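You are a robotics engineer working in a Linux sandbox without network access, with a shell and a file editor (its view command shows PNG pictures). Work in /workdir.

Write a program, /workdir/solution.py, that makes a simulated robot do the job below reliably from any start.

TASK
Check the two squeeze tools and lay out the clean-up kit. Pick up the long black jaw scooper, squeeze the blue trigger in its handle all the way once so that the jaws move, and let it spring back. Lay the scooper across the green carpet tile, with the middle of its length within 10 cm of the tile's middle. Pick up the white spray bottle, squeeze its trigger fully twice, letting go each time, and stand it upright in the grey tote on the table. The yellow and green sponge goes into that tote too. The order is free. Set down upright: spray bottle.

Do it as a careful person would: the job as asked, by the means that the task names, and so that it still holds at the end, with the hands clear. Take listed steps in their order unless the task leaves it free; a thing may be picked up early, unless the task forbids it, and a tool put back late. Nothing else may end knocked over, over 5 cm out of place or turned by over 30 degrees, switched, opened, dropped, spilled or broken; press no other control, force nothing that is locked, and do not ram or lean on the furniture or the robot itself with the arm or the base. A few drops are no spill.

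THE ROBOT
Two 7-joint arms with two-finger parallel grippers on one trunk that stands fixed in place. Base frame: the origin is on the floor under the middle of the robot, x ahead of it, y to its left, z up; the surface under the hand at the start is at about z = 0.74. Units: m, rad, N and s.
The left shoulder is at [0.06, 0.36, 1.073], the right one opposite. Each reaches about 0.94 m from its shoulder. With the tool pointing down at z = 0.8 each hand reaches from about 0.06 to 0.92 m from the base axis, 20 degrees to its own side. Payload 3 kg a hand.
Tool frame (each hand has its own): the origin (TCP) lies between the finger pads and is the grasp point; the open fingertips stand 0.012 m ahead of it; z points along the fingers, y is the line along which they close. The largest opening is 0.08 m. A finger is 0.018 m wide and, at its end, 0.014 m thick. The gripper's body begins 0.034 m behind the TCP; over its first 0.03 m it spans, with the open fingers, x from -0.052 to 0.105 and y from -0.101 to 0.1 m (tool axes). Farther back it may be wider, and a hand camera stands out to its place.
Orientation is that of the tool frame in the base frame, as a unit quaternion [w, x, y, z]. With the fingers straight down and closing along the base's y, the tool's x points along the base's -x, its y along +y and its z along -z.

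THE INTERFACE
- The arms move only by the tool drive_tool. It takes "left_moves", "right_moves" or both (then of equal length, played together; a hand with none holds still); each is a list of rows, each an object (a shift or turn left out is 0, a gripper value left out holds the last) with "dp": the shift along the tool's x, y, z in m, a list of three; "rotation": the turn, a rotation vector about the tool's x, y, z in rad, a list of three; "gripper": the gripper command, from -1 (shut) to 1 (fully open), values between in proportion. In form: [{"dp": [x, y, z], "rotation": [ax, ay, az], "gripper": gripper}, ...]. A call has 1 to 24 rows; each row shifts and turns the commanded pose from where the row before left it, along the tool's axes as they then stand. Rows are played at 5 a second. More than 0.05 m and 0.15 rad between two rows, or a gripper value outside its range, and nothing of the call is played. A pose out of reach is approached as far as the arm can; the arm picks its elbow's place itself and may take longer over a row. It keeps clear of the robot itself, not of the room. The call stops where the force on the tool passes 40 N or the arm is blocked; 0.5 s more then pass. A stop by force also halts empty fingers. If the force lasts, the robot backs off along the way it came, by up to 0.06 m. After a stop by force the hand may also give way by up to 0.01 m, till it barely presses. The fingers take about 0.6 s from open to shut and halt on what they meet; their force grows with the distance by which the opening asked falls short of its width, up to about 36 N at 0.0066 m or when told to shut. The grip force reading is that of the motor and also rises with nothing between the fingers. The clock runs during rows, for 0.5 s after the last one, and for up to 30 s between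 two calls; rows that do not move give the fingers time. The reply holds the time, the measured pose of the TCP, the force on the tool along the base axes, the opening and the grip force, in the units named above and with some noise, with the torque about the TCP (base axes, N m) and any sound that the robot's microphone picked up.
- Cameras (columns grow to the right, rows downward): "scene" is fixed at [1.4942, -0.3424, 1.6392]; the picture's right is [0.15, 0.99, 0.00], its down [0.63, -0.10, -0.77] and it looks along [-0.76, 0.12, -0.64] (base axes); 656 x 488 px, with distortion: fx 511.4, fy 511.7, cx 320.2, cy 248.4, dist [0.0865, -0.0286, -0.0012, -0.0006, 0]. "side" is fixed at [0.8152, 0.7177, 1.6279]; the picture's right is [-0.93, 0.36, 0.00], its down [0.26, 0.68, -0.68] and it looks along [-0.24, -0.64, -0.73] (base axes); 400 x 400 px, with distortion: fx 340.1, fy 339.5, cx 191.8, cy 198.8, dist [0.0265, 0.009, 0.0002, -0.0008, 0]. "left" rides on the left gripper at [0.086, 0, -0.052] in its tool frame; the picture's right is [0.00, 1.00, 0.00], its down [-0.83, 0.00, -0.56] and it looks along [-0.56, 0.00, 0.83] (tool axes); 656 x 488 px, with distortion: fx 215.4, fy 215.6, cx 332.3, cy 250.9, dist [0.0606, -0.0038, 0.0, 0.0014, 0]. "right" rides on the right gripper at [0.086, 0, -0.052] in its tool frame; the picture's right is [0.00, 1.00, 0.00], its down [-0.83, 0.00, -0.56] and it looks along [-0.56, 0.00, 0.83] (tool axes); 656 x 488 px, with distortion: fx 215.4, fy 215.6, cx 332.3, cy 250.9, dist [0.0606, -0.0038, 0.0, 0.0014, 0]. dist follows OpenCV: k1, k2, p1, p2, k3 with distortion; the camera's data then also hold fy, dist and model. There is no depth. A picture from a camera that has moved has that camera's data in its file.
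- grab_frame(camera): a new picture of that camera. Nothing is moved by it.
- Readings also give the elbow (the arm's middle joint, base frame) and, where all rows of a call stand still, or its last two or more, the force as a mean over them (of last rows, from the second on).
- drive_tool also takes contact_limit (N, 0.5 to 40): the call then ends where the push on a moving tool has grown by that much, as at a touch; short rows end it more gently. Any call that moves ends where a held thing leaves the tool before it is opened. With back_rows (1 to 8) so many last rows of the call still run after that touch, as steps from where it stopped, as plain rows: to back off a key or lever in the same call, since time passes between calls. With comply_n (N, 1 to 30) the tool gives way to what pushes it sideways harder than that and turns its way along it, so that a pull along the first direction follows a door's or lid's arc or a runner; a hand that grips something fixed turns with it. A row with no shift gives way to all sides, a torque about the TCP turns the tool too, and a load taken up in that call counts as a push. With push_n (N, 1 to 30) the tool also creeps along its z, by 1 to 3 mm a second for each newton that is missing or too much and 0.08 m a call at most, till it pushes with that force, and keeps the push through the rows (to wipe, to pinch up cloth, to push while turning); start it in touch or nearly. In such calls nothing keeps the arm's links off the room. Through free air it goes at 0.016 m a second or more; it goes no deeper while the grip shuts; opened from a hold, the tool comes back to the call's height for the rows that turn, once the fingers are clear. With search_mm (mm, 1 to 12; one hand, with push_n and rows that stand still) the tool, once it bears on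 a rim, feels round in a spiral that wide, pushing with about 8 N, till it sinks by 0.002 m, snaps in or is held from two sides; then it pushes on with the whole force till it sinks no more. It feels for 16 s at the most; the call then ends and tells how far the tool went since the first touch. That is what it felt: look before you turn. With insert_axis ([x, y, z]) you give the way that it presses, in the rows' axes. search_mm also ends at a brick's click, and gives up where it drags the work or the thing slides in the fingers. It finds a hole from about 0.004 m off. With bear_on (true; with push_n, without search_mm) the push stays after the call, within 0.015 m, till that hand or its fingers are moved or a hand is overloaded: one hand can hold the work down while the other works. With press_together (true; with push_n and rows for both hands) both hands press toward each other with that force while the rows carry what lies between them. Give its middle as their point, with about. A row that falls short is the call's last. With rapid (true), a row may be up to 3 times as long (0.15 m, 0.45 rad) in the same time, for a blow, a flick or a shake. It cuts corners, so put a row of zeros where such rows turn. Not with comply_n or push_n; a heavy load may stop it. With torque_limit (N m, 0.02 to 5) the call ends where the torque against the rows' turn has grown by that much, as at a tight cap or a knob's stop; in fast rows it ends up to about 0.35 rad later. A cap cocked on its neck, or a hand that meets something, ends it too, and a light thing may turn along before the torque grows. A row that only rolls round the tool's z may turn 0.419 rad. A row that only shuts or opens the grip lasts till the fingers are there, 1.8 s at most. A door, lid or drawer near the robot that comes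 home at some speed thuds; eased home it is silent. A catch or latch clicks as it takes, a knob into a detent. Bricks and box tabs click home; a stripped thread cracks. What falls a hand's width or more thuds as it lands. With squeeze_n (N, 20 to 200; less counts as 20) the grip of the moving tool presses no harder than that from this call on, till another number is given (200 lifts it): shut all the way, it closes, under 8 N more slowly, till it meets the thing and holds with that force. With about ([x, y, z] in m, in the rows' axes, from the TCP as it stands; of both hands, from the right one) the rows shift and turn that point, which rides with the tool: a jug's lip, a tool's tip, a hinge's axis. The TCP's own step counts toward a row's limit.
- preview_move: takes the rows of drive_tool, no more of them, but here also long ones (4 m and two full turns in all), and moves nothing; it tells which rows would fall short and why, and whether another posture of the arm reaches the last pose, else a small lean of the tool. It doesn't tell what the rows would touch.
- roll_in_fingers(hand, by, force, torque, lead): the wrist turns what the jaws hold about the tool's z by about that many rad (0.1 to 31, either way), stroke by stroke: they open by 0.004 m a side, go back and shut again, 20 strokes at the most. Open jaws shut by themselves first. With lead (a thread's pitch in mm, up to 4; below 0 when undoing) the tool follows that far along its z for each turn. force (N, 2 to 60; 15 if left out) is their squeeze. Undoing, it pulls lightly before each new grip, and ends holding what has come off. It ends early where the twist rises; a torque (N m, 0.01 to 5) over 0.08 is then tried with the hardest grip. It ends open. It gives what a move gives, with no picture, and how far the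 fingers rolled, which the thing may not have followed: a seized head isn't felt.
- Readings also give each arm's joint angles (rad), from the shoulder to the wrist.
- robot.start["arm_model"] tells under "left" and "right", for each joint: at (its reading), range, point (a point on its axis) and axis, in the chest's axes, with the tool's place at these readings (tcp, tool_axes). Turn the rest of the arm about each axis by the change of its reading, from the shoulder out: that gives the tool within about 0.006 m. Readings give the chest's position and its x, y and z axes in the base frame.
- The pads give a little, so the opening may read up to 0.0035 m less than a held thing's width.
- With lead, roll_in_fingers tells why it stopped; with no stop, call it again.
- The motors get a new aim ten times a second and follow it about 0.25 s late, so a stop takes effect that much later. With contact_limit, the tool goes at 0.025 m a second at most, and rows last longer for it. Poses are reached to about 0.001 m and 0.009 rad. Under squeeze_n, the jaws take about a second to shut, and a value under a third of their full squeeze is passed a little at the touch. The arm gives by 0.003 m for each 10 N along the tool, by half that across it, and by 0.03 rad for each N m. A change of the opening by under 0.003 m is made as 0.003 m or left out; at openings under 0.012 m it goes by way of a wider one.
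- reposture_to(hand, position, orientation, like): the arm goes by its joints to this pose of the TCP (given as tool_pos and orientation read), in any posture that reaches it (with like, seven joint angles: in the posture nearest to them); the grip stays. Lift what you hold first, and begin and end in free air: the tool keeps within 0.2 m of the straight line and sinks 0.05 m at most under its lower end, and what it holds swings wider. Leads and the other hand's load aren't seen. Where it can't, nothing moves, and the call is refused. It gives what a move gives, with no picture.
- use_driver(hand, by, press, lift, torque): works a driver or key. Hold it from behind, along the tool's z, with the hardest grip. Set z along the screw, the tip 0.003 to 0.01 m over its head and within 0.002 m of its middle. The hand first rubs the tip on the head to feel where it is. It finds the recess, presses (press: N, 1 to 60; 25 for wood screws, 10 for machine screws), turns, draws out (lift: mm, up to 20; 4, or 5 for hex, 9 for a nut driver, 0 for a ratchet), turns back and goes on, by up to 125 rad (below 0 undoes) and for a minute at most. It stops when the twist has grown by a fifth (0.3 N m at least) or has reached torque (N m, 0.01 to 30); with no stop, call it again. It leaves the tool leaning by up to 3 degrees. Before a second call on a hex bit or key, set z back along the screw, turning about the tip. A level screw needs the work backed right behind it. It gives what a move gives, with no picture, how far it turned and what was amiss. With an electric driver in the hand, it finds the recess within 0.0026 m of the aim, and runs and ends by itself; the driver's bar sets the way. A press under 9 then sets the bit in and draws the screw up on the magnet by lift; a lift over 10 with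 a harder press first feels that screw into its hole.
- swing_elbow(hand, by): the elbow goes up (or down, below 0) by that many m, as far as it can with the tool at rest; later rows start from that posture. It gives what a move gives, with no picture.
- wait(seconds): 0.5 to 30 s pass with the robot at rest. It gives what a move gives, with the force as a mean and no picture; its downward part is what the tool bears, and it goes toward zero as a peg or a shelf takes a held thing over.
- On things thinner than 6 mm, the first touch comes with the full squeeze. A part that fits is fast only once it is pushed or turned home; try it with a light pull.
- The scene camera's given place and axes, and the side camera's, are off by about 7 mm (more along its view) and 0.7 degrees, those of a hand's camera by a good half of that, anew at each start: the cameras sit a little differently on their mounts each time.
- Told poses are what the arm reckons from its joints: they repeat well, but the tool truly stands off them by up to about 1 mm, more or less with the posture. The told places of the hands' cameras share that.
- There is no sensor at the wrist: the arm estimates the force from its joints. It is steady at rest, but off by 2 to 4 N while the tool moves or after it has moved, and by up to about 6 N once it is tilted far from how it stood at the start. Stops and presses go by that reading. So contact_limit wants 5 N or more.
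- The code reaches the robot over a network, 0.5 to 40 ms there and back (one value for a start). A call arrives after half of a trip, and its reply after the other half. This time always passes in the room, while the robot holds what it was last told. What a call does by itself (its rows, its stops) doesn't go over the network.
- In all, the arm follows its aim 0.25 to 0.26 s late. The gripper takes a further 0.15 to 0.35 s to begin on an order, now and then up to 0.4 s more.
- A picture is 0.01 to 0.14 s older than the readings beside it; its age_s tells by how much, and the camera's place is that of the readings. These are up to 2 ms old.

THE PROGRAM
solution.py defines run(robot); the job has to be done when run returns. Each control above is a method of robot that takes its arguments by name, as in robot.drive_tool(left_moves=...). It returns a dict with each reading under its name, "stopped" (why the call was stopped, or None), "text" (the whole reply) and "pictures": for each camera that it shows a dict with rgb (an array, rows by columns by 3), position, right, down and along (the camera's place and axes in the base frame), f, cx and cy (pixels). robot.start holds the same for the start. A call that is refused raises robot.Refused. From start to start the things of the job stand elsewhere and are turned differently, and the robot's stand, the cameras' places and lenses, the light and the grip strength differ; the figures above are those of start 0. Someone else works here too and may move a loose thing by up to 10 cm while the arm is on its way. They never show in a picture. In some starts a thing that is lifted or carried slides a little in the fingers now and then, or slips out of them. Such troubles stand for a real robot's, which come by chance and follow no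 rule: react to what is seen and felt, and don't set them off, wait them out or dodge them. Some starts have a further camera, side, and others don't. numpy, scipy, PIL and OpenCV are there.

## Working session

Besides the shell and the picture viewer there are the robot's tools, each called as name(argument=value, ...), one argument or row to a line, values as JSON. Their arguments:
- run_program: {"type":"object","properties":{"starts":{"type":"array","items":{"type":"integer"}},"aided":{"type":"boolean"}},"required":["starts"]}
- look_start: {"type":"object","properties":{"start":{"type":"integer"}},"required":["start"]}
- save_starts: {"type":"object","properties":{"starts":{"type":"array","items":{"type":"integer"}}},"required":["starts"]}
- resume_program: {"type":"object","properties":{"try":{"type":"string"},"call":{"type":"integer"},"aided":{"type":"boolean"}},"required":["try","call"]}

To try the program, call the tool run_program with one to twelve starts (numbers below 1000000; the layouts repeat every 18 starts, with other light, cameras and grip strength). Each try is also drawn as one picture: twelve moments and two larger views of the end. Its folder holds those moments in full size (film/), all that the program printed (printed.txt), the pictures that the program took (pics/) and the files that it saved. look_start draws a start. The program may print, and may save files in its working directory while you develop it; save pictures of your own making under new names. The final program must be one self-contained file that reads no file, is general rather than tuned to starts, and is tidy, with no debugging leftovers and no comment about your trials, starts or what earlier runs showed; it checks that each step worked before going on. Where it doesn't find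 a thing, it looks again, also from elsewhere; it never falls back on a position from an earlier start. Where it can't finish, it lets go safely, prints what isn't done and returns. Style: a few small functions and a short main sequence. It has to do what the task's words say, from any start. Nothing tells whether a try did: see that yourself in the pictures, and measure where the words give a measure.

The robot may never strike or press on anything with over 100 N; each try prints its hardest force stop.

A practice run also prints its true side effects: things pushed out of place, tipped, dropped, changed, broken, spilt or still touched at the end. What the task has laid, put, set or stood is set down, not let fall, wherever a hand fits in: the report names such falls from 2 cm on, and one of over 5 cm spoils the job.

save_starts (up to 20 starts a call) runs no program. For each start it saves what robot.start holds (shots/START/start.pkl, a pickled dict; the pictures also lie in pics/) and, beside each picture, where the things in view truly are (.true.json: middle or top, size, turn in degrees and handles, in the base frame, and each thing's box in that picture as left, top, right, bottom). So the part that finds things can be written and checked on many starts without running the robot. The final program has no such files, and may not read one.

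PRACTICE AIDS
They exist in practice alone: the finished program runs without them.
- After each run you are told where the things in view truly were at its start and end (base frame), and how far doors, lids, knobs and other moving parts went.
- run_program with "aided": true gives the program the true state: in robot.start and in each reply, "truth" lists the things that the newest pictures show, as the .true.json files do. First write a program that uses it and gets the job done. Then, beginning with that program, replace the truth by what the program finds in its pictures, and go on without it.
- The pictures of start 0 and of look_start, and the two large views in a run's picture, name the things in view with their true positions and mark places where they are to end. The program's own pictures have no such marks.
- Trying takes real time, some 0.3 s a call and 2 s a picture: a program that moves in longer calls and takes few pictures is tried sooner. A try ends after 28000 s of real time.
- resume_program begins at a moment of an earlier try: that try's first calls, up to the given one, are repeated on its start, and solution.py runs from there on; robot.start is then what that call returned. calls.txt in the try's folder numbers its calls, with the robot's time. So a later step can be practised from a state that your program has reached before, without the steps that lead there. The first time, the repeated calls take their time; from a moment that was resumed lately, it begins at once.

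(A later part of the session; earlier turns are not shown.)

View /workdir/runs/024_start56/film.png

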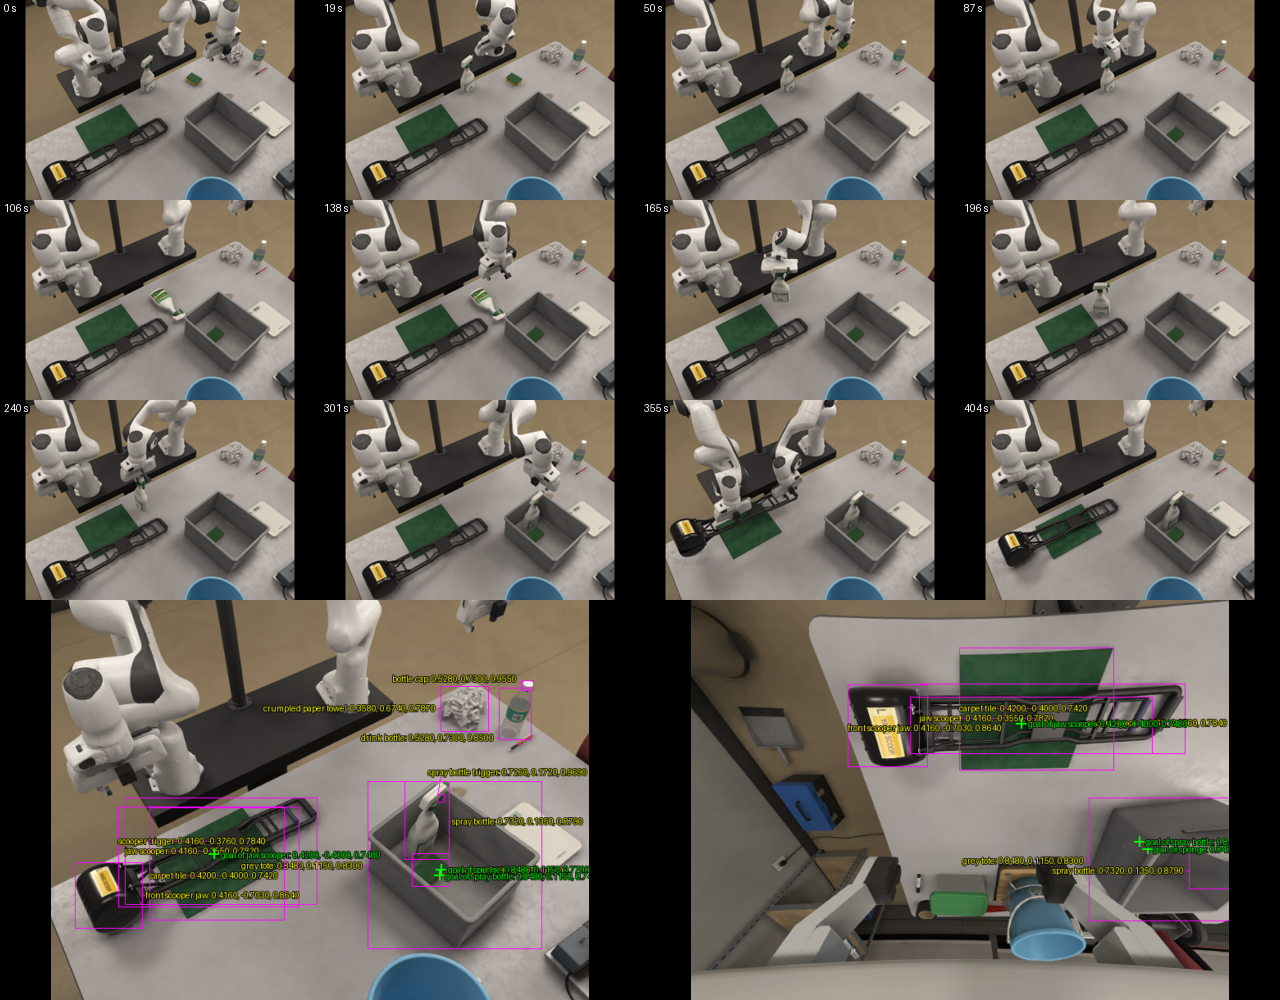

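```bash
cd /workdir && ls && cmp solution.py dev/main.py && wc -l solution.py && sed -n 1,330p solution.py
```

```text
dev
out
pics
runs
shots
solution.py
start0
958 solution.py
"""Checks the spray bottle and the jaw scooper and lays out the clean-up kit.

Each thing is a model of coloured convex parts, which is searched for in the hand cameras' pictures and fitted
again from close by. Parts are given in mm, all else in m and rad.
"""
import contextlib
import itertools
from collections import Counter

import cv2
import numpy as np
from scipy.optimize import minimize
from scipy.spatial.transform import Rotation

X, Y, UP = np.eye(3)
TABLE, TOTE_FLOOR, RIM, BOTTLE_TOP = 0.74, 0.744, 0.92, 1.015
NEAR_LIMIT, RIGHT_LIMIT = 0.34, -0.83  # x and y up to which the table can be relied on
TRAVEL = 1.09  # a height at which the hands clear all things
HOME_POSTURE = [-0.2, -0.5, -0.2, 2.2, -0.1, 1.4, -0.4]
TRIES = 6


class Trouble(Exception):
    """A step did not go as planned."""


def require(condition, complaint):
    if not condition:
        raise Trouble(complaint)


# ---------------------------------------------------------------- geometry

def unit(v):
    return np.asarray(v, float) / np.linalg.norm(v)


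def rot(vector):
    return Rotation.from_rotvec(vector).as_matrix()


def wrap(angle):
    return (angle + np.pi) % (2 * np.pi) - np.pi


def frame(z, y):
    z = unit(z)
    y = unit(y - z * np.dot(y, z))
    return np.c_[np.cross(y, z), y, z]


def downward(yaw=0.0, pitch=0.0):
    return rot(UP * yaw) @ rot(Y * pitch) @ frame(-UP, Y)


class Pose:
    """A place p with axes R. Calling it takes points from its own frame to the outer one."""

    def __init__(self, p=(0, 0, 0), R=np.eye(3)):
        self.p, self.R = np.array(p, float), R
        self.yaw = np.arctan2(R[1, 0], R[0, 0])

    def __call__(self, points):
        return np.asarray(points, float) @ self.R.T + self.p

    def __mul__(self, other):
        return Pose(self(other.p), self.R @ other.R)

    def __add__(self, shift):
        return Pose(self.p + shift, self.R)

    def inverse(self):
        return Pose(-self.R.T @ self.p, self.R.T)

    def at_height(self, z):
        return Pose([*self.p[:2], z], self.R)


def flat(x, y, yaw=0.0, z=TABLE):
    return Pose([x, y, z], rot(UP * yaw))


def apart(a, b):
    return np.linalg.norm(a.p[:2] - b.p[:2])


def box(xs, ys, zs):
    return np.array(list(itertools.product(xs, ys, zs))) / 1000


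def rod(a, b, radius):
    turns = np.arange(12) * np.pi / 6
    ring = radius * np.c_[np.cos(turns), np.sin(turns)] @ np.linalg.svd([np.subtract(b, a)])[2][1:]
    return np.r_[ring + a, ring + b] / 1000


def slab(outline, half):
    return np.array([(x, y, z) for x, z in outline for y in (-half, half)]) / 1000


def rails(course, radius):
    return [('black', rod((a, side * v, 0), (b, side * w, 0), radius))
            for side in (-1, 1) for (a, v), (b, w) in zip(course, course[1:])]


def placed(pose, parts):
    return [(colour, pose(part)) for colour, part in parts]


# ---------------------------------------------------------------- the things

class Thing:
    """half: its outline on the table; sides: how often it looks the same in a turn; looks: the ways it may lie.

    A look is a model, the parts of it to search for, and the likeness that it takes to believe in it.
    """

    def __init__(self, name, half, sides, *looks):
        self.name, self.half, self.sides, self.looks = name, half, sides, looks


PADS = [('black', box((-8, 8.5), (40 * side, 49 * side), (-6.2, 8.5))) for side in (-1, 1)]
CARPET = [('green', box((-160, 160), (-130, 130), (5,)))]
FOAM = [('yellow', box((-46, 46), (-31, 31), (0, 24))), ('green', box((-46, 46), (-31, 31), (24, 32)))]
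FOAM_UPSIDE_DOWN = placed(Pose(UP * 0.032, rot(X * np.pi)), FOAM)
TUB = [('grey', np.r_[box((-164, 164), (-134, 134), (0,)), box((-168, 168), (-138, 138), (180,))])]
LIP = [('white', box(xs, ys, (180,))) for s in (-1, 1)
       for xs, ys in (((-170, 170), (139 * s, 149 * s)), ((169 * s, 179 * s), (-140, 140)))]

# The bottle's frame has its origin in the middle of the base, and the nozzle toward -x.
SPRAYER = [('white', slab([(-44, 246), (-44, 270), (18, 270), (34, 261), (42, 235)], 11)),
           ('green', box((-58, -44), (-7, 7), (251, 267))),
           ('green', slab([(-40, 247), (-33, 247), (-40, 222), (-47, 222)], 6)),
           ('green', slab([(-47, 222), (-40, 222), (-39, 202), (-44, 202)], 6)),
           ('green', rod((0, 0, 210), (0, 0, 231), 16)),
           ('white', rod((0, 0, 180), (0, 0, 210), 13.5)),
           ('white', np.r_[rod((0, 0, 90), (0, 0, 108), 54) * [1, 0.53, 1], rod((0, 0, 176), (0, 0, 177), 15)])]
HEAD_HEIGHT, NECK_HEIGHT, COLLAR = 0.254, 0.192, np.array([0.016, 0, 0.214])
ON_ITS_SIDE = [placed(Pose([-NECK_HEIGHT, 0, 0.029], frame(X, UP * side)), SPRAYER) for side in (-1, 1)]

# The scooper's frame has its origin in the grip bar, and the jaws toward -x.
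HANDLE = (rails([(0, 38), (-6, 47), (-18, 50), (-190, 50), (-232, 39), (-338, 39)], 7)
          + rails([(-65, 35), (-185, 35), (-222, 20), (-240, 20)], 2.5)
          + [('black', rod((0, -37, 0), (0, 37, 0), 12)), ('blue', rod((-63.5, -33, 0), (-63.5, 33, 0), 7)),
             ('black', box((-164, -155), (-45, 45), (-5, 5))), ('black', box((-135, -129), (-35, 35), (-3, 3))),
             ('black', box((-324, -236), (-38, 38), (-15, 15)))])
SHAFT = (rails([(-338, 39), (-385, 50), (-570, 50)], 7) + rails([(-324, 20), (-348, 20), (-385, 35), (-555, 35)], 2.5)
         + [('black', box((-398, -389), (-45, 45), (-5, 5))), ('black', box((-518, -511), (-35, 35), (-3, 3)))])
SCOOPER_AT_REST = Pose([0.33, 0, 0.012], rot(Y * 0.104))
CROSSBAR = Pose([-0.3935, 0, -0.002], frame(-UP, X))
FRAME = placed(SCOOPER_AT_REST, HANDLE + SHAFT)

TILE = Thing('tile', (0.16, 0.13), 2, (CARPET, CARPET, 0.25))
SPONGE = Thing('sponge', (0.048, 0.032), 2, (FOAM, FOAM[1:], 0.34), (FOAM_UPSIDE_DOWN, FOAM_UPSIDE_DOWN[:1], 0.45))
TOTE = Thing('tote', (0.18, 0.15), 2, (TUB + LIP, TUB, 0.36))
BOTTLE = Thing('spray bottle', (0.056, 0.03), 1, (SPRAYER, SPRAYER[:2], 0.24))
FALLEN = Thing('fallen bottle', (0.135, 0.03), 1, *((model, model[:-1], 0.3) for model in ON_ITS_SIDE))
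SCOOPER = Thing('scooper', (0.345, 0.06), 1, (FRAME, [part for part in FRAME if part[0] == 'black'], 0.24))
THINGS = (TOTE, TILE, SCOOPER, SPONGE, BOTTLE, FALLEN)


# ---------------------------------------------------------------- seeing

FAINT = {'green': 0.2, 'yellow': 0.2, 'blue': 0.2, 'black': 0.15, 'grey': 0.15, 'white': 0.05}


def fill(image, pixels, ink):
    cv2.fillConvexPoly(image, cv2.convexHull(np.int32(np.clip(pixels, -5000, 5000) * 16)), ink, cv2.LINE_AA, 4)


def contrast(image, valid, blur):
    around = cv2.GaussianBlur(image * valid, (0, 0), blur) / (cv2.GaussianBlur(valid, (0, 0), blur) + 1e-6)
    return (image - around) * valid


class View:
    """A picture without distortion, as maps of how much each pixel shows of each colour."""

    def __init__(self, picture, white, shift):
        self.K = np.array([[picture['f'], 0, picture['cx']], [0, picture['fy'], picture['cy']], [0, 0, 1]])
        self.camera = Pose(picture['position'], np.transpose([picture[k] for k in ('right', 'down', 'along')])) + shift
        rgb = cv2.GaussianBlur(np.float32(picture['rgb']), (0, 0), 0.7)
        rgba = cv2.undistort(np.dstack([rgb, np.ones_like(rgb[..., 0])]), self.K, np.array(picture['dist']))
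        self.valid = np.float32(cv2.erode(rgba[..., 3], np.ones((5, 5))) > 0.99)
        self.white = self.table_colour(rgba[..., :3]) if white is None else white
        r, g, b = np.float32(rgba[..., :3] / self.white).transpose(2, 0, 1)
        low, high = np.minimum.reduce([r, g, b]), np.maximum.reduce([r, g, b])
        maps = {'green': (g - np.maximum(r, b)) / (g + 0.1) / 0.2 - 0.2,
                'yellow': (np.minimum(r, g) - b) / (r + 0.1) / 0.3 - 0.3,
                'blue': (b - np.maximum(r, g)) / (b + 0.1) / 0.2 - 0.3,
                'black': (0.8 - np.maximum.reduce([r, 1.3 * g - 0.3 * r, b])) / 0.5,
                'grey': np.minimum.reduce([(0.95 - low) / 0.45, (low - 0.15) / 0.12, 10 * low / (high + 0.01) - 7.3]),
                'white': low / 1.3}
        self.maps = {colour: np.clip(values, 0, 1) for colour, values in maps.items()}

    def table_colour(self, rgb):
        samples = self.on_plane(rgb, TABLE, np.arange(0.35, 0.75, 0.01), np.arange(-0.6, 0.5, 0.01)).reshape(-1, 3)
        samples = samples[samples.min(1) > 0]
        return np.median(samples[samples.min(1) >= np.median(samples.min(1))], axis=0)

    def project(self, points):
        q = self.camera.inverse()(points)
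        return q[..., :2] / np.maximum(q[..., 2:], 0.005) * self.K.diagonal()[:2] + self.K[:2, 2]

    def on_plane(self, image, z, xs, ys):
        grid = np.stack(np.meshgrid(xs, ys, [z], indexing='ij'), -1)[:, :, 0]
        return cv2.remap(image, np.float32(self.project(grid)), None, cv2.INTER_LINEAR)

    def sight(self, points):
        """How well the view shows these points: the more of them and the nearer, the better."""
        seen = cv2.remap(self.valid, np.float32(self.project(points[None])), None, cv2.INTER_NEAREST).mean()
        return seen ** 2 / np.linalg.norm(points.mean(0) - self.camera.p)

    def hide(self, points):
        fill(self.valid, self.project(points), 0)


class Patch:
    """The piece of a view round a model, on which that model can be drawn in poses nearby."""

    def __init__(self, view, parts, pose, blur):
        colours = sorted({colour for colour, _ in parts})
        parts = sorted(parts, key=lambda part: -np.linalg.norm(pose(part[1].mean(0)) - view.camera.p))
        self.view, self.blur = view, blur
        self.inks = [[255 * (colour == c) for c in colours] for colour, _ in parts]
        self.points = np.concatenate([part for _, part in parts])
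        self.cuts = np.cumsum([len(part) for _, part in parts])[:-1]
        pixels = view.project(pose(self.points))
        self.corner = np.clip(pixels.min(0) - 30, 0, np.subtract(view.valid.shape[::-1], 2)).astype(int)
        end = np.maximum(pixels.max(0) + 30, self.corner + 2).astype(int)
        crop = np.s_[self.corner[1]:end[1], self.corner[0]:end[0]]
        self.valid = view.valid[crop]
        self.gains = np.dstack([np.tanh(contrast(view.maps[c][crop], self.valid, blur) / FAINT[c]) for c in colours])

    def draw(self, pose):
        image = np.zeros(self.gains.shape, np.uint8)
        for pixels, ink in zip(np.split(self.view.project(pose(self.points)) - self.corner, self.cuts), self.inks):
            fill(image, pixels, ink)
        return image

    def likeness(self, pose):
        """The share of the model's outline that the picture bears out, with most weight on the worst colour."""
        drawn = np.float32(self.draw(pose)) / 255
        ideal = np.dstack([contrast(layer, self.valid, self.blur) for layer in drawn.transpose(2, 0, 1)])
        found, sought = (ideal * self.gains).sum((0, 1)), abs(ideal).sum((0, 1))
        whole = found.sum() / (sought.sum() + 10)
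        return (whole + ((found + 10 * whole) / (sought + 10)).min()) / 2


def fit(view, parts, pose, free='xyZ', blurs=(8, 4)):
    """Shifts (xyz) and turns (XYZ) a model about its own axes till it best covers its colours in the view."""
    points = np.concatenate([part for _, part in parts])
    middle = points.mean(0)
    pixel = np.linalg.norm(pose(middle) - view.camera.p) / view.K[0, 0]
    steps = np.diag([pixel] * 3 + [pixel / points.std(0).max()] * 3)[['xyzXYZ'.index(k) for k in free]]

    def moved(values):
        shift, turn = np.split(values @ steps, 2)
        return pose * Pose(middle + shift - rot(turn) @ middle, rot(turn))

    def cost(values):
        return -np.vdot(patch.draw(moved(values)), patch.gains)

    best = np.zeros(len(free))
    for blur in blurs:
        patch = Patch(view, parts, moved(best), blur)
        for size in (blur, -blur / 3):
            simplex = best + size * np.eye(len(free) + 1, len(free), -1)
            best = minimize(cost, best, method='Nelder-Mead',
                            options={'initial_simplex': simplex, 'xatol': 0.1, 'fatol': np.inf}).x
    return moved(best), patch.likeness(moved(best))


def layer(views, colour, z, xs, ys, blur):
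    """The contrast in one colour on a level plane, from all views together; the nearer ones count more."""
    total, weight = 0, 0.2
    for view in views:
        x, y, height = view.camera.p
        nearness = 0.16 / ((xs[:, None] - x) ** 2 + (ys - y) ** 2 + (height - z) ** 2)
        valid, shown = (view.on_plane(image, z, xs, ys) for image in (view.valid, view.maps[colour]))
        total += nearness * np.tanh(contrast(shown, valid, blur) / FAINT[colour])
        weight += nearness * valid
    return np.float32(total / weight)


def scan(views, thing, marks, middle, spread):
    """Yields the likeliest places of a thing, matching each of its marks on the plane at the mark's height."""
    radius = max(np.hypot(*part.T[:2]).max() for _, part in marks)
    cell = np.clip(radius / 40, 0.004, 0.007)
    blur = max(2.0, thing.half[1] / cell / 6)
    half = int(radius / cell + 3 * blur)
    xs, ys = (np.arange(m - s - radius, m + s + radius, cell) for m, s in zip(middle, spread))
    yaws = np.arange(0, 2 * np.pi / thing.sides, min(0.17, 3 * cell / radius))
    keys = [(colour, TABLE + round(part[:, 2].max(), 2)) for colour, part in marks]
    layers = {key: layer(views, *key, xs, ys, blur) for key in set(keys)}

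    def match(yaw):
        stencils = {key: np.zeros((2 * half + 1,) * 2, np.uint8) for key in layers}
        for key, (_, part) in zip(keys, marks):
            fill(stencils[key], flat(0, 0, yaw)(part)[:, 1::-1] / cell + half, 255)
        found, sought = Counter(), Counter()
        for (colour, z), stencil in stencils.items():
            ideal = np.float32(stencil) - cv2.GaussianBlur(np.float32(stencil), (0, 0), blur)
            found[colour] += cv2.filter2D(layers[colour, z], -1, ideal, borderType=cv2.BORDER_CONSTANT)
            sought[colour] += abs(ideal).sum()
        return np.min([found[colour] / sought[colour] for colour in found], axis=0)

    scores = np.array([match(yaw) for yaw in yaws])
    scores[:, (abs(xs - middle[0]) > spread[0])[:, None] | (abs(ys - middle[1]) > spread[1])] = -np.inf
    for _ in range(4):
        k, i, j = np.unravel_index(scores.argmax(), scores.shape)
        yield flat(xs[i], ys[j], yaws[k])
        scores[np.ix_(np.cos(yaws - yaws[k]) > 0.8, abs(xs - xs[i]) < 0.025, abs(ys - ys[j]) < 0.025)] = -np.inf


def confirm(views, thing, model, guess):
    """Fits a guess in each of the three views that show it best. Returns its likeness and its pose."""
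    points = guess(np.concatenate([part for _, part in model]))
    views = sorted(views, key=lambda view: -view.sight(points))[:3]
    fits = [fit(view, model, guess, blurs=(7,) if thing.half[1] > 0.1 else (4,))
            for view in views if view.sight(points) >= 0.3 * views[0].sight(points)]
    grades = sorted(likeness for _, likeness in fits)
    pose = next(pose for pose, likeness in fits if likeness >= grades[-1] - 0.1)
    return max(np.mean(grades[-2:]), grades[-1] - 0.1), pose


def find(views, thing, before=None, close=False):
    """The likeliest pose of a thing on the table, or close to where it was, and its likeness beyond the needed."""
    area = (before.p, (0.12, 0.12)) if close else ((0.64, -0.1), (0.42, 0.68))
    results = []
```

```bash
cd /workdir && sed -n 330,660p solution.py
```

```text
    results = []
    for model, marks, needed in thing.looks:
        for guess in filter(None, [before, *scan(views, thing, marks, *area)]):
            likeness, pose = confirm(views, thing, model, guess)
            results.append((likeness - needed + 0.06 * close + 0.04 * (guess is before), pose))
    return max(results, key=lambda result: result[0])


# ---------------------------------------------------------------- the hands

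class Hand:
    """One arm. Both hands share the readings, so that each knows of a slip while the other one moves."""

    def __init__(self, robot, name, readings):
        self.robot, self.name, self.readings = robot, name, readings
        self.side = 1 if name == 'left' else -1
        self.shoulder = np.array([0.06, 0.36 * self.side, 1.073])
        self.home = Pose([0.42, 0.55 * self.side, 1.2], downward())
        self.white, self.camera_error = None, None
        self.command = 0.08
        self.way_back = []

    def reading(self, key):
        return self.readings[f'{self.name}_{key}']

    @property
    def pose(self):
        return Pose(self.reading('tool_pos'), Rotation.from_quat(np.roll(self.reading('orientation'), -1)).as_matrix())

    @property
    def width(self):
        return self.reading('gripper_width')

    def bearing(self, pose):
        return np.arctan2(*(pose.p - self.shoulder)[1::-1])

    def wrist(self, pose):
        """The wrist's centre, and the way from the tool's axis to it."""
        inward = frame(pose.R[:, 2], self.shoulder - pose.p)[:, 1]
        return pose([0, 0, -0.207]) + 0.088 * inward, inward

    def reach_left(self, pose):
        return 0.715 - np.linalg.norm(self.wrist(pose)[0] - self.shoulder)

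    def roll_left(self, pose):
        yaw = np.arctan2(-pose.R[0, 1], pose.R[1, 1])
        return 2.86 - abs(wrap(self.side * (yaw - self.bearing(pose)) + 0.785))

    def balls(self, pose):
        """Centres and radii of balls that outline the gripper, the wrist and the forearm."""
        wrist, inward = self.wrist(pose)
        span = self.shoulder - wrist
        bend = np.arccos(np.clip((span @ span + 0.393 ** 2 - 0.326 ** 2) / (2 * 0.393 * np.linalg.norm(span)), -1, 1))
        forearm = frame(span, UP) @ [0, np.sin(bend), np.cos(bend)]
        bulge = wrist + 0.075 * np.cross(inward, pose.R[:, 2])
        links = [pose([0, 0, -0.15]), pose([0, 0, -0.22]), wrist, bulge, bulge + 0.08 * forearm,
                 wrist + 0.1 * forearm, wrist + 0.2 * forearm]
        body = pose(box((-52, 0, 52, 105), (-101, -50, 0, 50, 101), (-34, -90)))
        return np.r_[body, links], np.r_[np.zeros(len(body)), np.full(len(links), 0.056)]

    def rows(self, goal, step):
        """Rows along the straight line to a goal, rolling the way that keeps the last joint in its range."""
        turn = self.pose.R.T @ goal.R
        roll = 2 * np.arctan2(*Rotation.from_matrix(turn).as_quat()[2:])
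        joint = self.reading('joint angles')[6] - self.side * (self.bearing(goal) - self.bearing(self.pose))
        roll = -self.side * (wrap(joint - self.side * roll + 0.785) - 0.785 - joint)
        swing = Rotation.from_matrix(turn @ rot(-UP * roll)).as_rotvec()
        shift = goal.p - self.pose.p
        count = int(max(np.linalg.norm(shift) / step, (np.linalg.norm(swing) + abs(roll)) / 0.14)) + 1
        axes = [self.pose.R @ rot(swing * t) @ rot(UP * roll * t) for t in np.linspace(0, 1, count + 1)]
        return [{'dp': (a.T @ shift / count).tolist(), 'rotation': Rotation.from_matrix(a.T @ b).as_rotvec().tolist()}
                for a, b in zip(axes, axes[1:])]

    def drive(self, rows, **options):
        """Plays rows, and tells why they were stopped, if they were."""
        for first in range(0, len(rows), 24):
            try:
                reply = self.robot.drive_tool(**{f'{self.name}_moves': rows[first:first + 24]}, **options)
            except self.robot.Refused as refusal:
                return f'refused: {refusal}'
            self.readings.update(reply)
            if reply['stopped']:
                return reply['stopped']
        return None

    def move(self, goal, step=0.045, slack=0.012, **options):
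        stop = self.drive(self.rows(goal, step), **options)
        require(not stop, stop)
        require(np.linalg.norm(self.pose.p - goal.p) < slack, f'the {self.name} hand fell short of its goal')

    def travel(self, goal):
        """Goes to a pose by way of the free air above all things."""
        if self.pose.p[2] < TRAVEL - 0.01:
            self.move(self.pose.at_height(TRAVEL), slack=0.05)
        if goal.p[2] < TRAVEL:
            self.move(goal.at_height(TRAVEL), slack=0.1)
        self.move(goal, slack=0.1)

    def grip(self, width, shift=0.0):
        self.command = width
        if self.drive([{'gripper': width / 0.04 - 1, 'dp': [0, shift, 0]}] + [{}] * (2 if shift else 5)):
            self.drive([{'gripper': width / 0.04 - 1}] + [{}] * 3)

    def open_to(self, width):
        if self.command < width or self.width < width - 0.003:
            self.grip(width)

    def holds(self):
        return self.width > 0.004 and self.reading('gripper_force') > 1.5 and self.command < 0.06

    def take(self, goal, width, expected, thing):
        """Feels its way down to a grasp, closes the fingers and checks that they met the thing."""
        self.move(goal * Pose([0, 0, -0.035]), 0.03, contact_limit=14)
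        self.move(goal, 0.01, contact_limit=10)
        self.grip(width)
        self.way_back = [goal]
        require(self.holds() and abs(self.width - expected) < 0.004, f'the fingers missed the {thing.name}')

    def carry(self, goal, step=0.025, **options):
        self.move(goal, step, **options)
        require(self.holds(), 'the load slipped out of the fingers')
        self.way_back.append(goal)

    def set_down(self, goal, opening=0.08, press=0.012):
        """Lowers the load till something bears it, and lets go."""
        self.carry(goal + UP * 0.03, contact_limit=14)
        for _ in range(3):
            height = self.pose.p[2]
            stop = self.drive(self.rows(goal + UP * -press, 0.005), contact_limit=6)
            if not stop or height - self.pose.p[2] < 0.003:
                break
        require(self.holds(), 'the load slipped out of the fingers')
        require(self.pose.p[2] < goal.p[2] + 0.015, 'something is in the way of the load')
        self.grip(opening)
        self.way_back = []

    def withdraw(self):
        """Takes a load back the way it came and sets it down there, opens the fingers and goes home."""
        if self.way_back and self.holds():
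            for pose in self.way_back[:0:-1]:
                self.drive(self.rows(pose, 0.025))
            for _ in range(2):
                self.drive(self.rows(self.way_back[0], 0.01), contact_limit=10)
        self.way_back = []
        if self.pose.p[2] < TRAVEL - 0.01:
            self.open_to(min(self.width + 0.03, 0.08))
            self.drive(self.rows(self.pose * Pose([0, 0, -0.07]), 0.02))
            self.drive(self.rows(self.pose.at_height(max(TRAVEL, self.pose.p[2])), 0.04))
        self.open_to(0.08)
        if apart(self.pose, self.home) > 0.01:
            self.drive(self.rows(self.home, 0.045))
        if self.pose.p[2] > TRAVEL and abs(np.subtract(self.reading('joint angles'), HOME_POSTURE)).max() > 0.6:
            self.unwind()

    def unwind(self):
        """Brings the elbow back to its place at home, from where it wanders in the course of the moves."""
        with contextlib.suppress(self.robot.Refused):
            self.readings.update(self.robot.reposture_to(hand=self.name, position=self.home.p.tolist(),
                                                         orientation=[0, 0, 1, 0], like=HOME_POSTURE))

    def look(self):
        picture = self.robot.grab_frame(camera=self.name)['pictures'][self.name]
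        if self.camera_error is None:
            self.calibrate(picture)
        view = View(picture, self.white, self.pose.R @ -self.camera_error)
        for side in (-1, 1):
            inner = side * self.width * 500
            view.hide(self.pose(box((-10, 10), (inner - side, inner + side * 15), (-8, 10))))
            view.hide(self.pose(np.r_[box((-10, 10), (inner + side * 6, inner + side * 18), (-5,)),
                                      box((-14, 14), (inner + side * 12, inner + side * 48), (-50,))]))
        view.valid[430:] = 0
        return view

    def calibrate(self, picture):
        """Takes the table's colour as white, and the camera's true place from where it shows the open pads."""
        view = View(picture, None, 0.0)
        pads = fit(view, PADS, self.pose, 'xyz', (8, 3))[0]
        self.white, self.camera_error = view.white, (self.pose.inverse() * pads).p

    def look_from(self, eye, target):
        """Takes a picture with the camera at eye, aimed at a point (x, y) of the table."""
        dx, dy = np.subtract(target, eye[:2])
        attitude = downward(np.arctan2(dy, dx), 0.594 - np.arctan2(np.hypot(dx, dy), eye[2] - TABLE))
        self.travel(Pose(eye, attitude) * Pose([-0.086, 0, 0.052]))
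        return self.look()


# ---------------------------------------------------------------- the work place

# Where each hand holds its camera for a survey, and the point of the table that it aims at.
LOOKOUTS = {'right': (((0.48, -0.3), (0.5, -0.3)), ((0.58, -0.1), (0.78, 0.04)), ((0.42, -0.55), (0.6, -0.55))),
            'left': (((0.6, 0.13), (0.98, 0.13)), ((0.42, 0.0), (0.53, 0.0)), ((0.42, 0.42), (0.53, 0.42)))}


class Bench:
    """Both hands, where each thing was last seen, how often it has been squeezed, and whether it was set down."""

    def __init__(self, robot):
        readings = dict(robot.start)
        self.left, self.right = Hand(robot, 'left', readings), Hand(robot, 'right', readings)
        self.seen, self.squeezes, self.laid = {}, Counter(), set()
        self.shifts = itertools.cycle([0.0, 0.05, -0.05])

    def __getitem__(self, thing):
        require(thing in self.seen, f'the {thing.name} is not to be seen')
        return self.seen[thing]

    def sees(self, *things):
        return all(thing in self.seen for thing in things)

    def obstacle(self, thing):
        """Where a thing is to be kept clear of; far off, if it is not on the table."""
        return self.seen.get(thing, flat(9, 9))

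    def survey(self):
        """Frees the hands and looks over the table; again from other places, as long as a thing is missing."""
        self.withdraw()
        for _ in range(3):
            self.look_around(next(self.shifts) * np.array([0.5, 1]))
            if self.sees(TOTE, TILE, SCOOPER, SPONGE) and (self.sees(BOTTLE) or self.sees(FALLEN)):
                break

    def look_around(self, shift):
        views = []
        for hand in (self.right, self.left):
            views += [hand.look_from([*(eye + shift), 1.3], target + shift) for eye, target in LOOKOUTS[hand.name]]
            hand.withdraw()
        found = {thing: find(views, thing, self.seen.get(thing)) for thing in THINGS}
        self.seen.update({thing: pose for thing, (margin, pose) in found.items() if margin > 0})
        self.seen.pop(BOTTLE if found[FALLEN][0] > max(found[BOTTLE][0], 0) else FALLEN, None)

    def relocate(self, view, thing):
        """Finds a thing again close to where it was, and tells whether it has stayed there."""
        before = self[thing]
        margin, now = find([view], thing, self.seen.pop(thing), close=True)
        require(margin > 0, f'the {thing.name} is not where it seemed to be')
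        self.seen[thing] = now
        return apart(now, before) < 0.02 and abs(wrap(thing.sides * (now.yaw - before.yaw))) < 0.3

    def approach(self, hand, thing, viewpoint):
        """Brings a hand over a thing, till the thing is seen from there where it was expected."""
        for _ in range(3):
            hand.travel(viewpoint(self[thing]))
            if self.relocate(hand.look(), thing):
                return self[thing]
        raise Trouble(f'the {thing.name} does not stay in place')

    def take(self, hand, thing, grasp, width, expected):
        self.seen.pop(thing)
        self.laid.discard(thing)
        hand.take(grasp, width, expected, thing)

    def note_laid(self, thing, pose):
        self.seen[thing] = pose
        self.laid.add(thing)

    def withdraw(self):
        for hand in sorted((self.left, self.right), key=lambda h: bool(h.way_back)):
            hand.withdraw()


def outline(thing, pose):
    return pose(box(np.linspace(-1, 1, 9) * thing.half[0], np.linspace(-1, 1, 3) * thing.half[1], (0,)) * 1000)


def beyond(excess):
    """The distances of points from a corner's sides, given how far they are beyond each side; below 0 inside."""
    return np.linalg.norm(np.maximum(excess, 0), axis=1) + np.minimum(excess.max(1), 0)


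def gaps(points, thing, pose):
    """How far points lie outside a thing's outline, seen from above."""
    return beyond(abs(pose.inverse()(points)[:, :2]) - thing.half)


def arm_gap(hand, pose, thing, where):
    """How far an arm stays from the standing bottle or from the tote's walls."""
    centres, radii = hand.balls(pose)
    across = gaps(centres, thing, where)
    if thing is TOTE and gaps(pose.p[None], TOTE, where)[0] < 0:
        across = -across - 0.018
    return (beyond(np.c_[across, centres[:, 2] - (RIM if thing is TOTE else BOTTLE_TOP)]) - radii).min()


def in_tote(bench, thing):
    return bench.sees(thing, TOTE) and gaps(bench[thing].p[None], TOTE, bench[TOTE])[0] < -0.02


def put_in_tote(bench, goal, press):
    """Sets the left hand's load down in the tote, unless the tote is seen to have been moved."""
    margin, tote = find([bench.left.look()], TOTE, bench[TOTE], close=True)
    require(margin < 0 or apart(tote, bench[TOTE]) < 0.025, 'the tote has been moved')
    bench.left.set_down(goal, press=press)


def squeeze(bench, hand, thing, stages, full):
    """Closes the fingers on a trigger and opens them again. It counts if they came to the opening called full.

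    A stage is an opening with a shift of the hand along y, which keeps the finger behind the trigger at rest.
    """
    start = hand.pose
    for width, shift in stages:
        hand.grip(width, shift - (start.inverse() * hand.pose).p[1])
    hand.grip(0.0)
    all_the_way = abs(hand.width - full) < 0.004
    bench.squeezes[thing] += all_the_way
    hand.grip(0.08)
    hand.move(start, 0.005)
    return all_the_way


# ---------------------------------------------------------------- the spray bottle

def head_grasp(hand, bottle):
    grasps = [bottle * Pose(UP * HEAD_HEIGHT, downward(yaw)) for yaw in (0, np.pi)]
    return max(grasps, key=lambda grasp: min(hand.roll_left(grasp), hand.roll_left(Pose([0.42, -0.2, 1], grasp.R))))


def low_way_gap(bench, bottle, goal):
    shifts = np.linspace(0.1, 1, 12)[:, None] * (goal.p - bottle.p)
    return gaps((outline(BOTTLE, bottle) + shifts[:, None]).reshape(-1, 3), TOTE, bench[TOTE]).min()


def free_spot(bench, room_for, aside=-0.16):
    """A level place for the bottle, nozzle ahead, within reach of both hands and out of the sponge's way."""
    def merit(spot):
        base = outline(BOTTLE, spot)
        tile, scooper, tote = (gaps(base, thing, bench.obstacle(thing)) for thing in (TILE, SCOOPER, TOTE))
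        room = [max(tile.min(), -tile.max() - 0.005) + 0.015, scooper.min(), tote.min() - 0.03, room_for(spot),
                bench.left.reach_left(spot * Pose(UP * 0.46, downward())), apart(spot, bench.obstacle(SPONGE)) - 0.22]
        return np.minimum(np.subtract(room, 0.03), 0).sum() - 0.03 * apart(spot, flat(0.42, aside))
```

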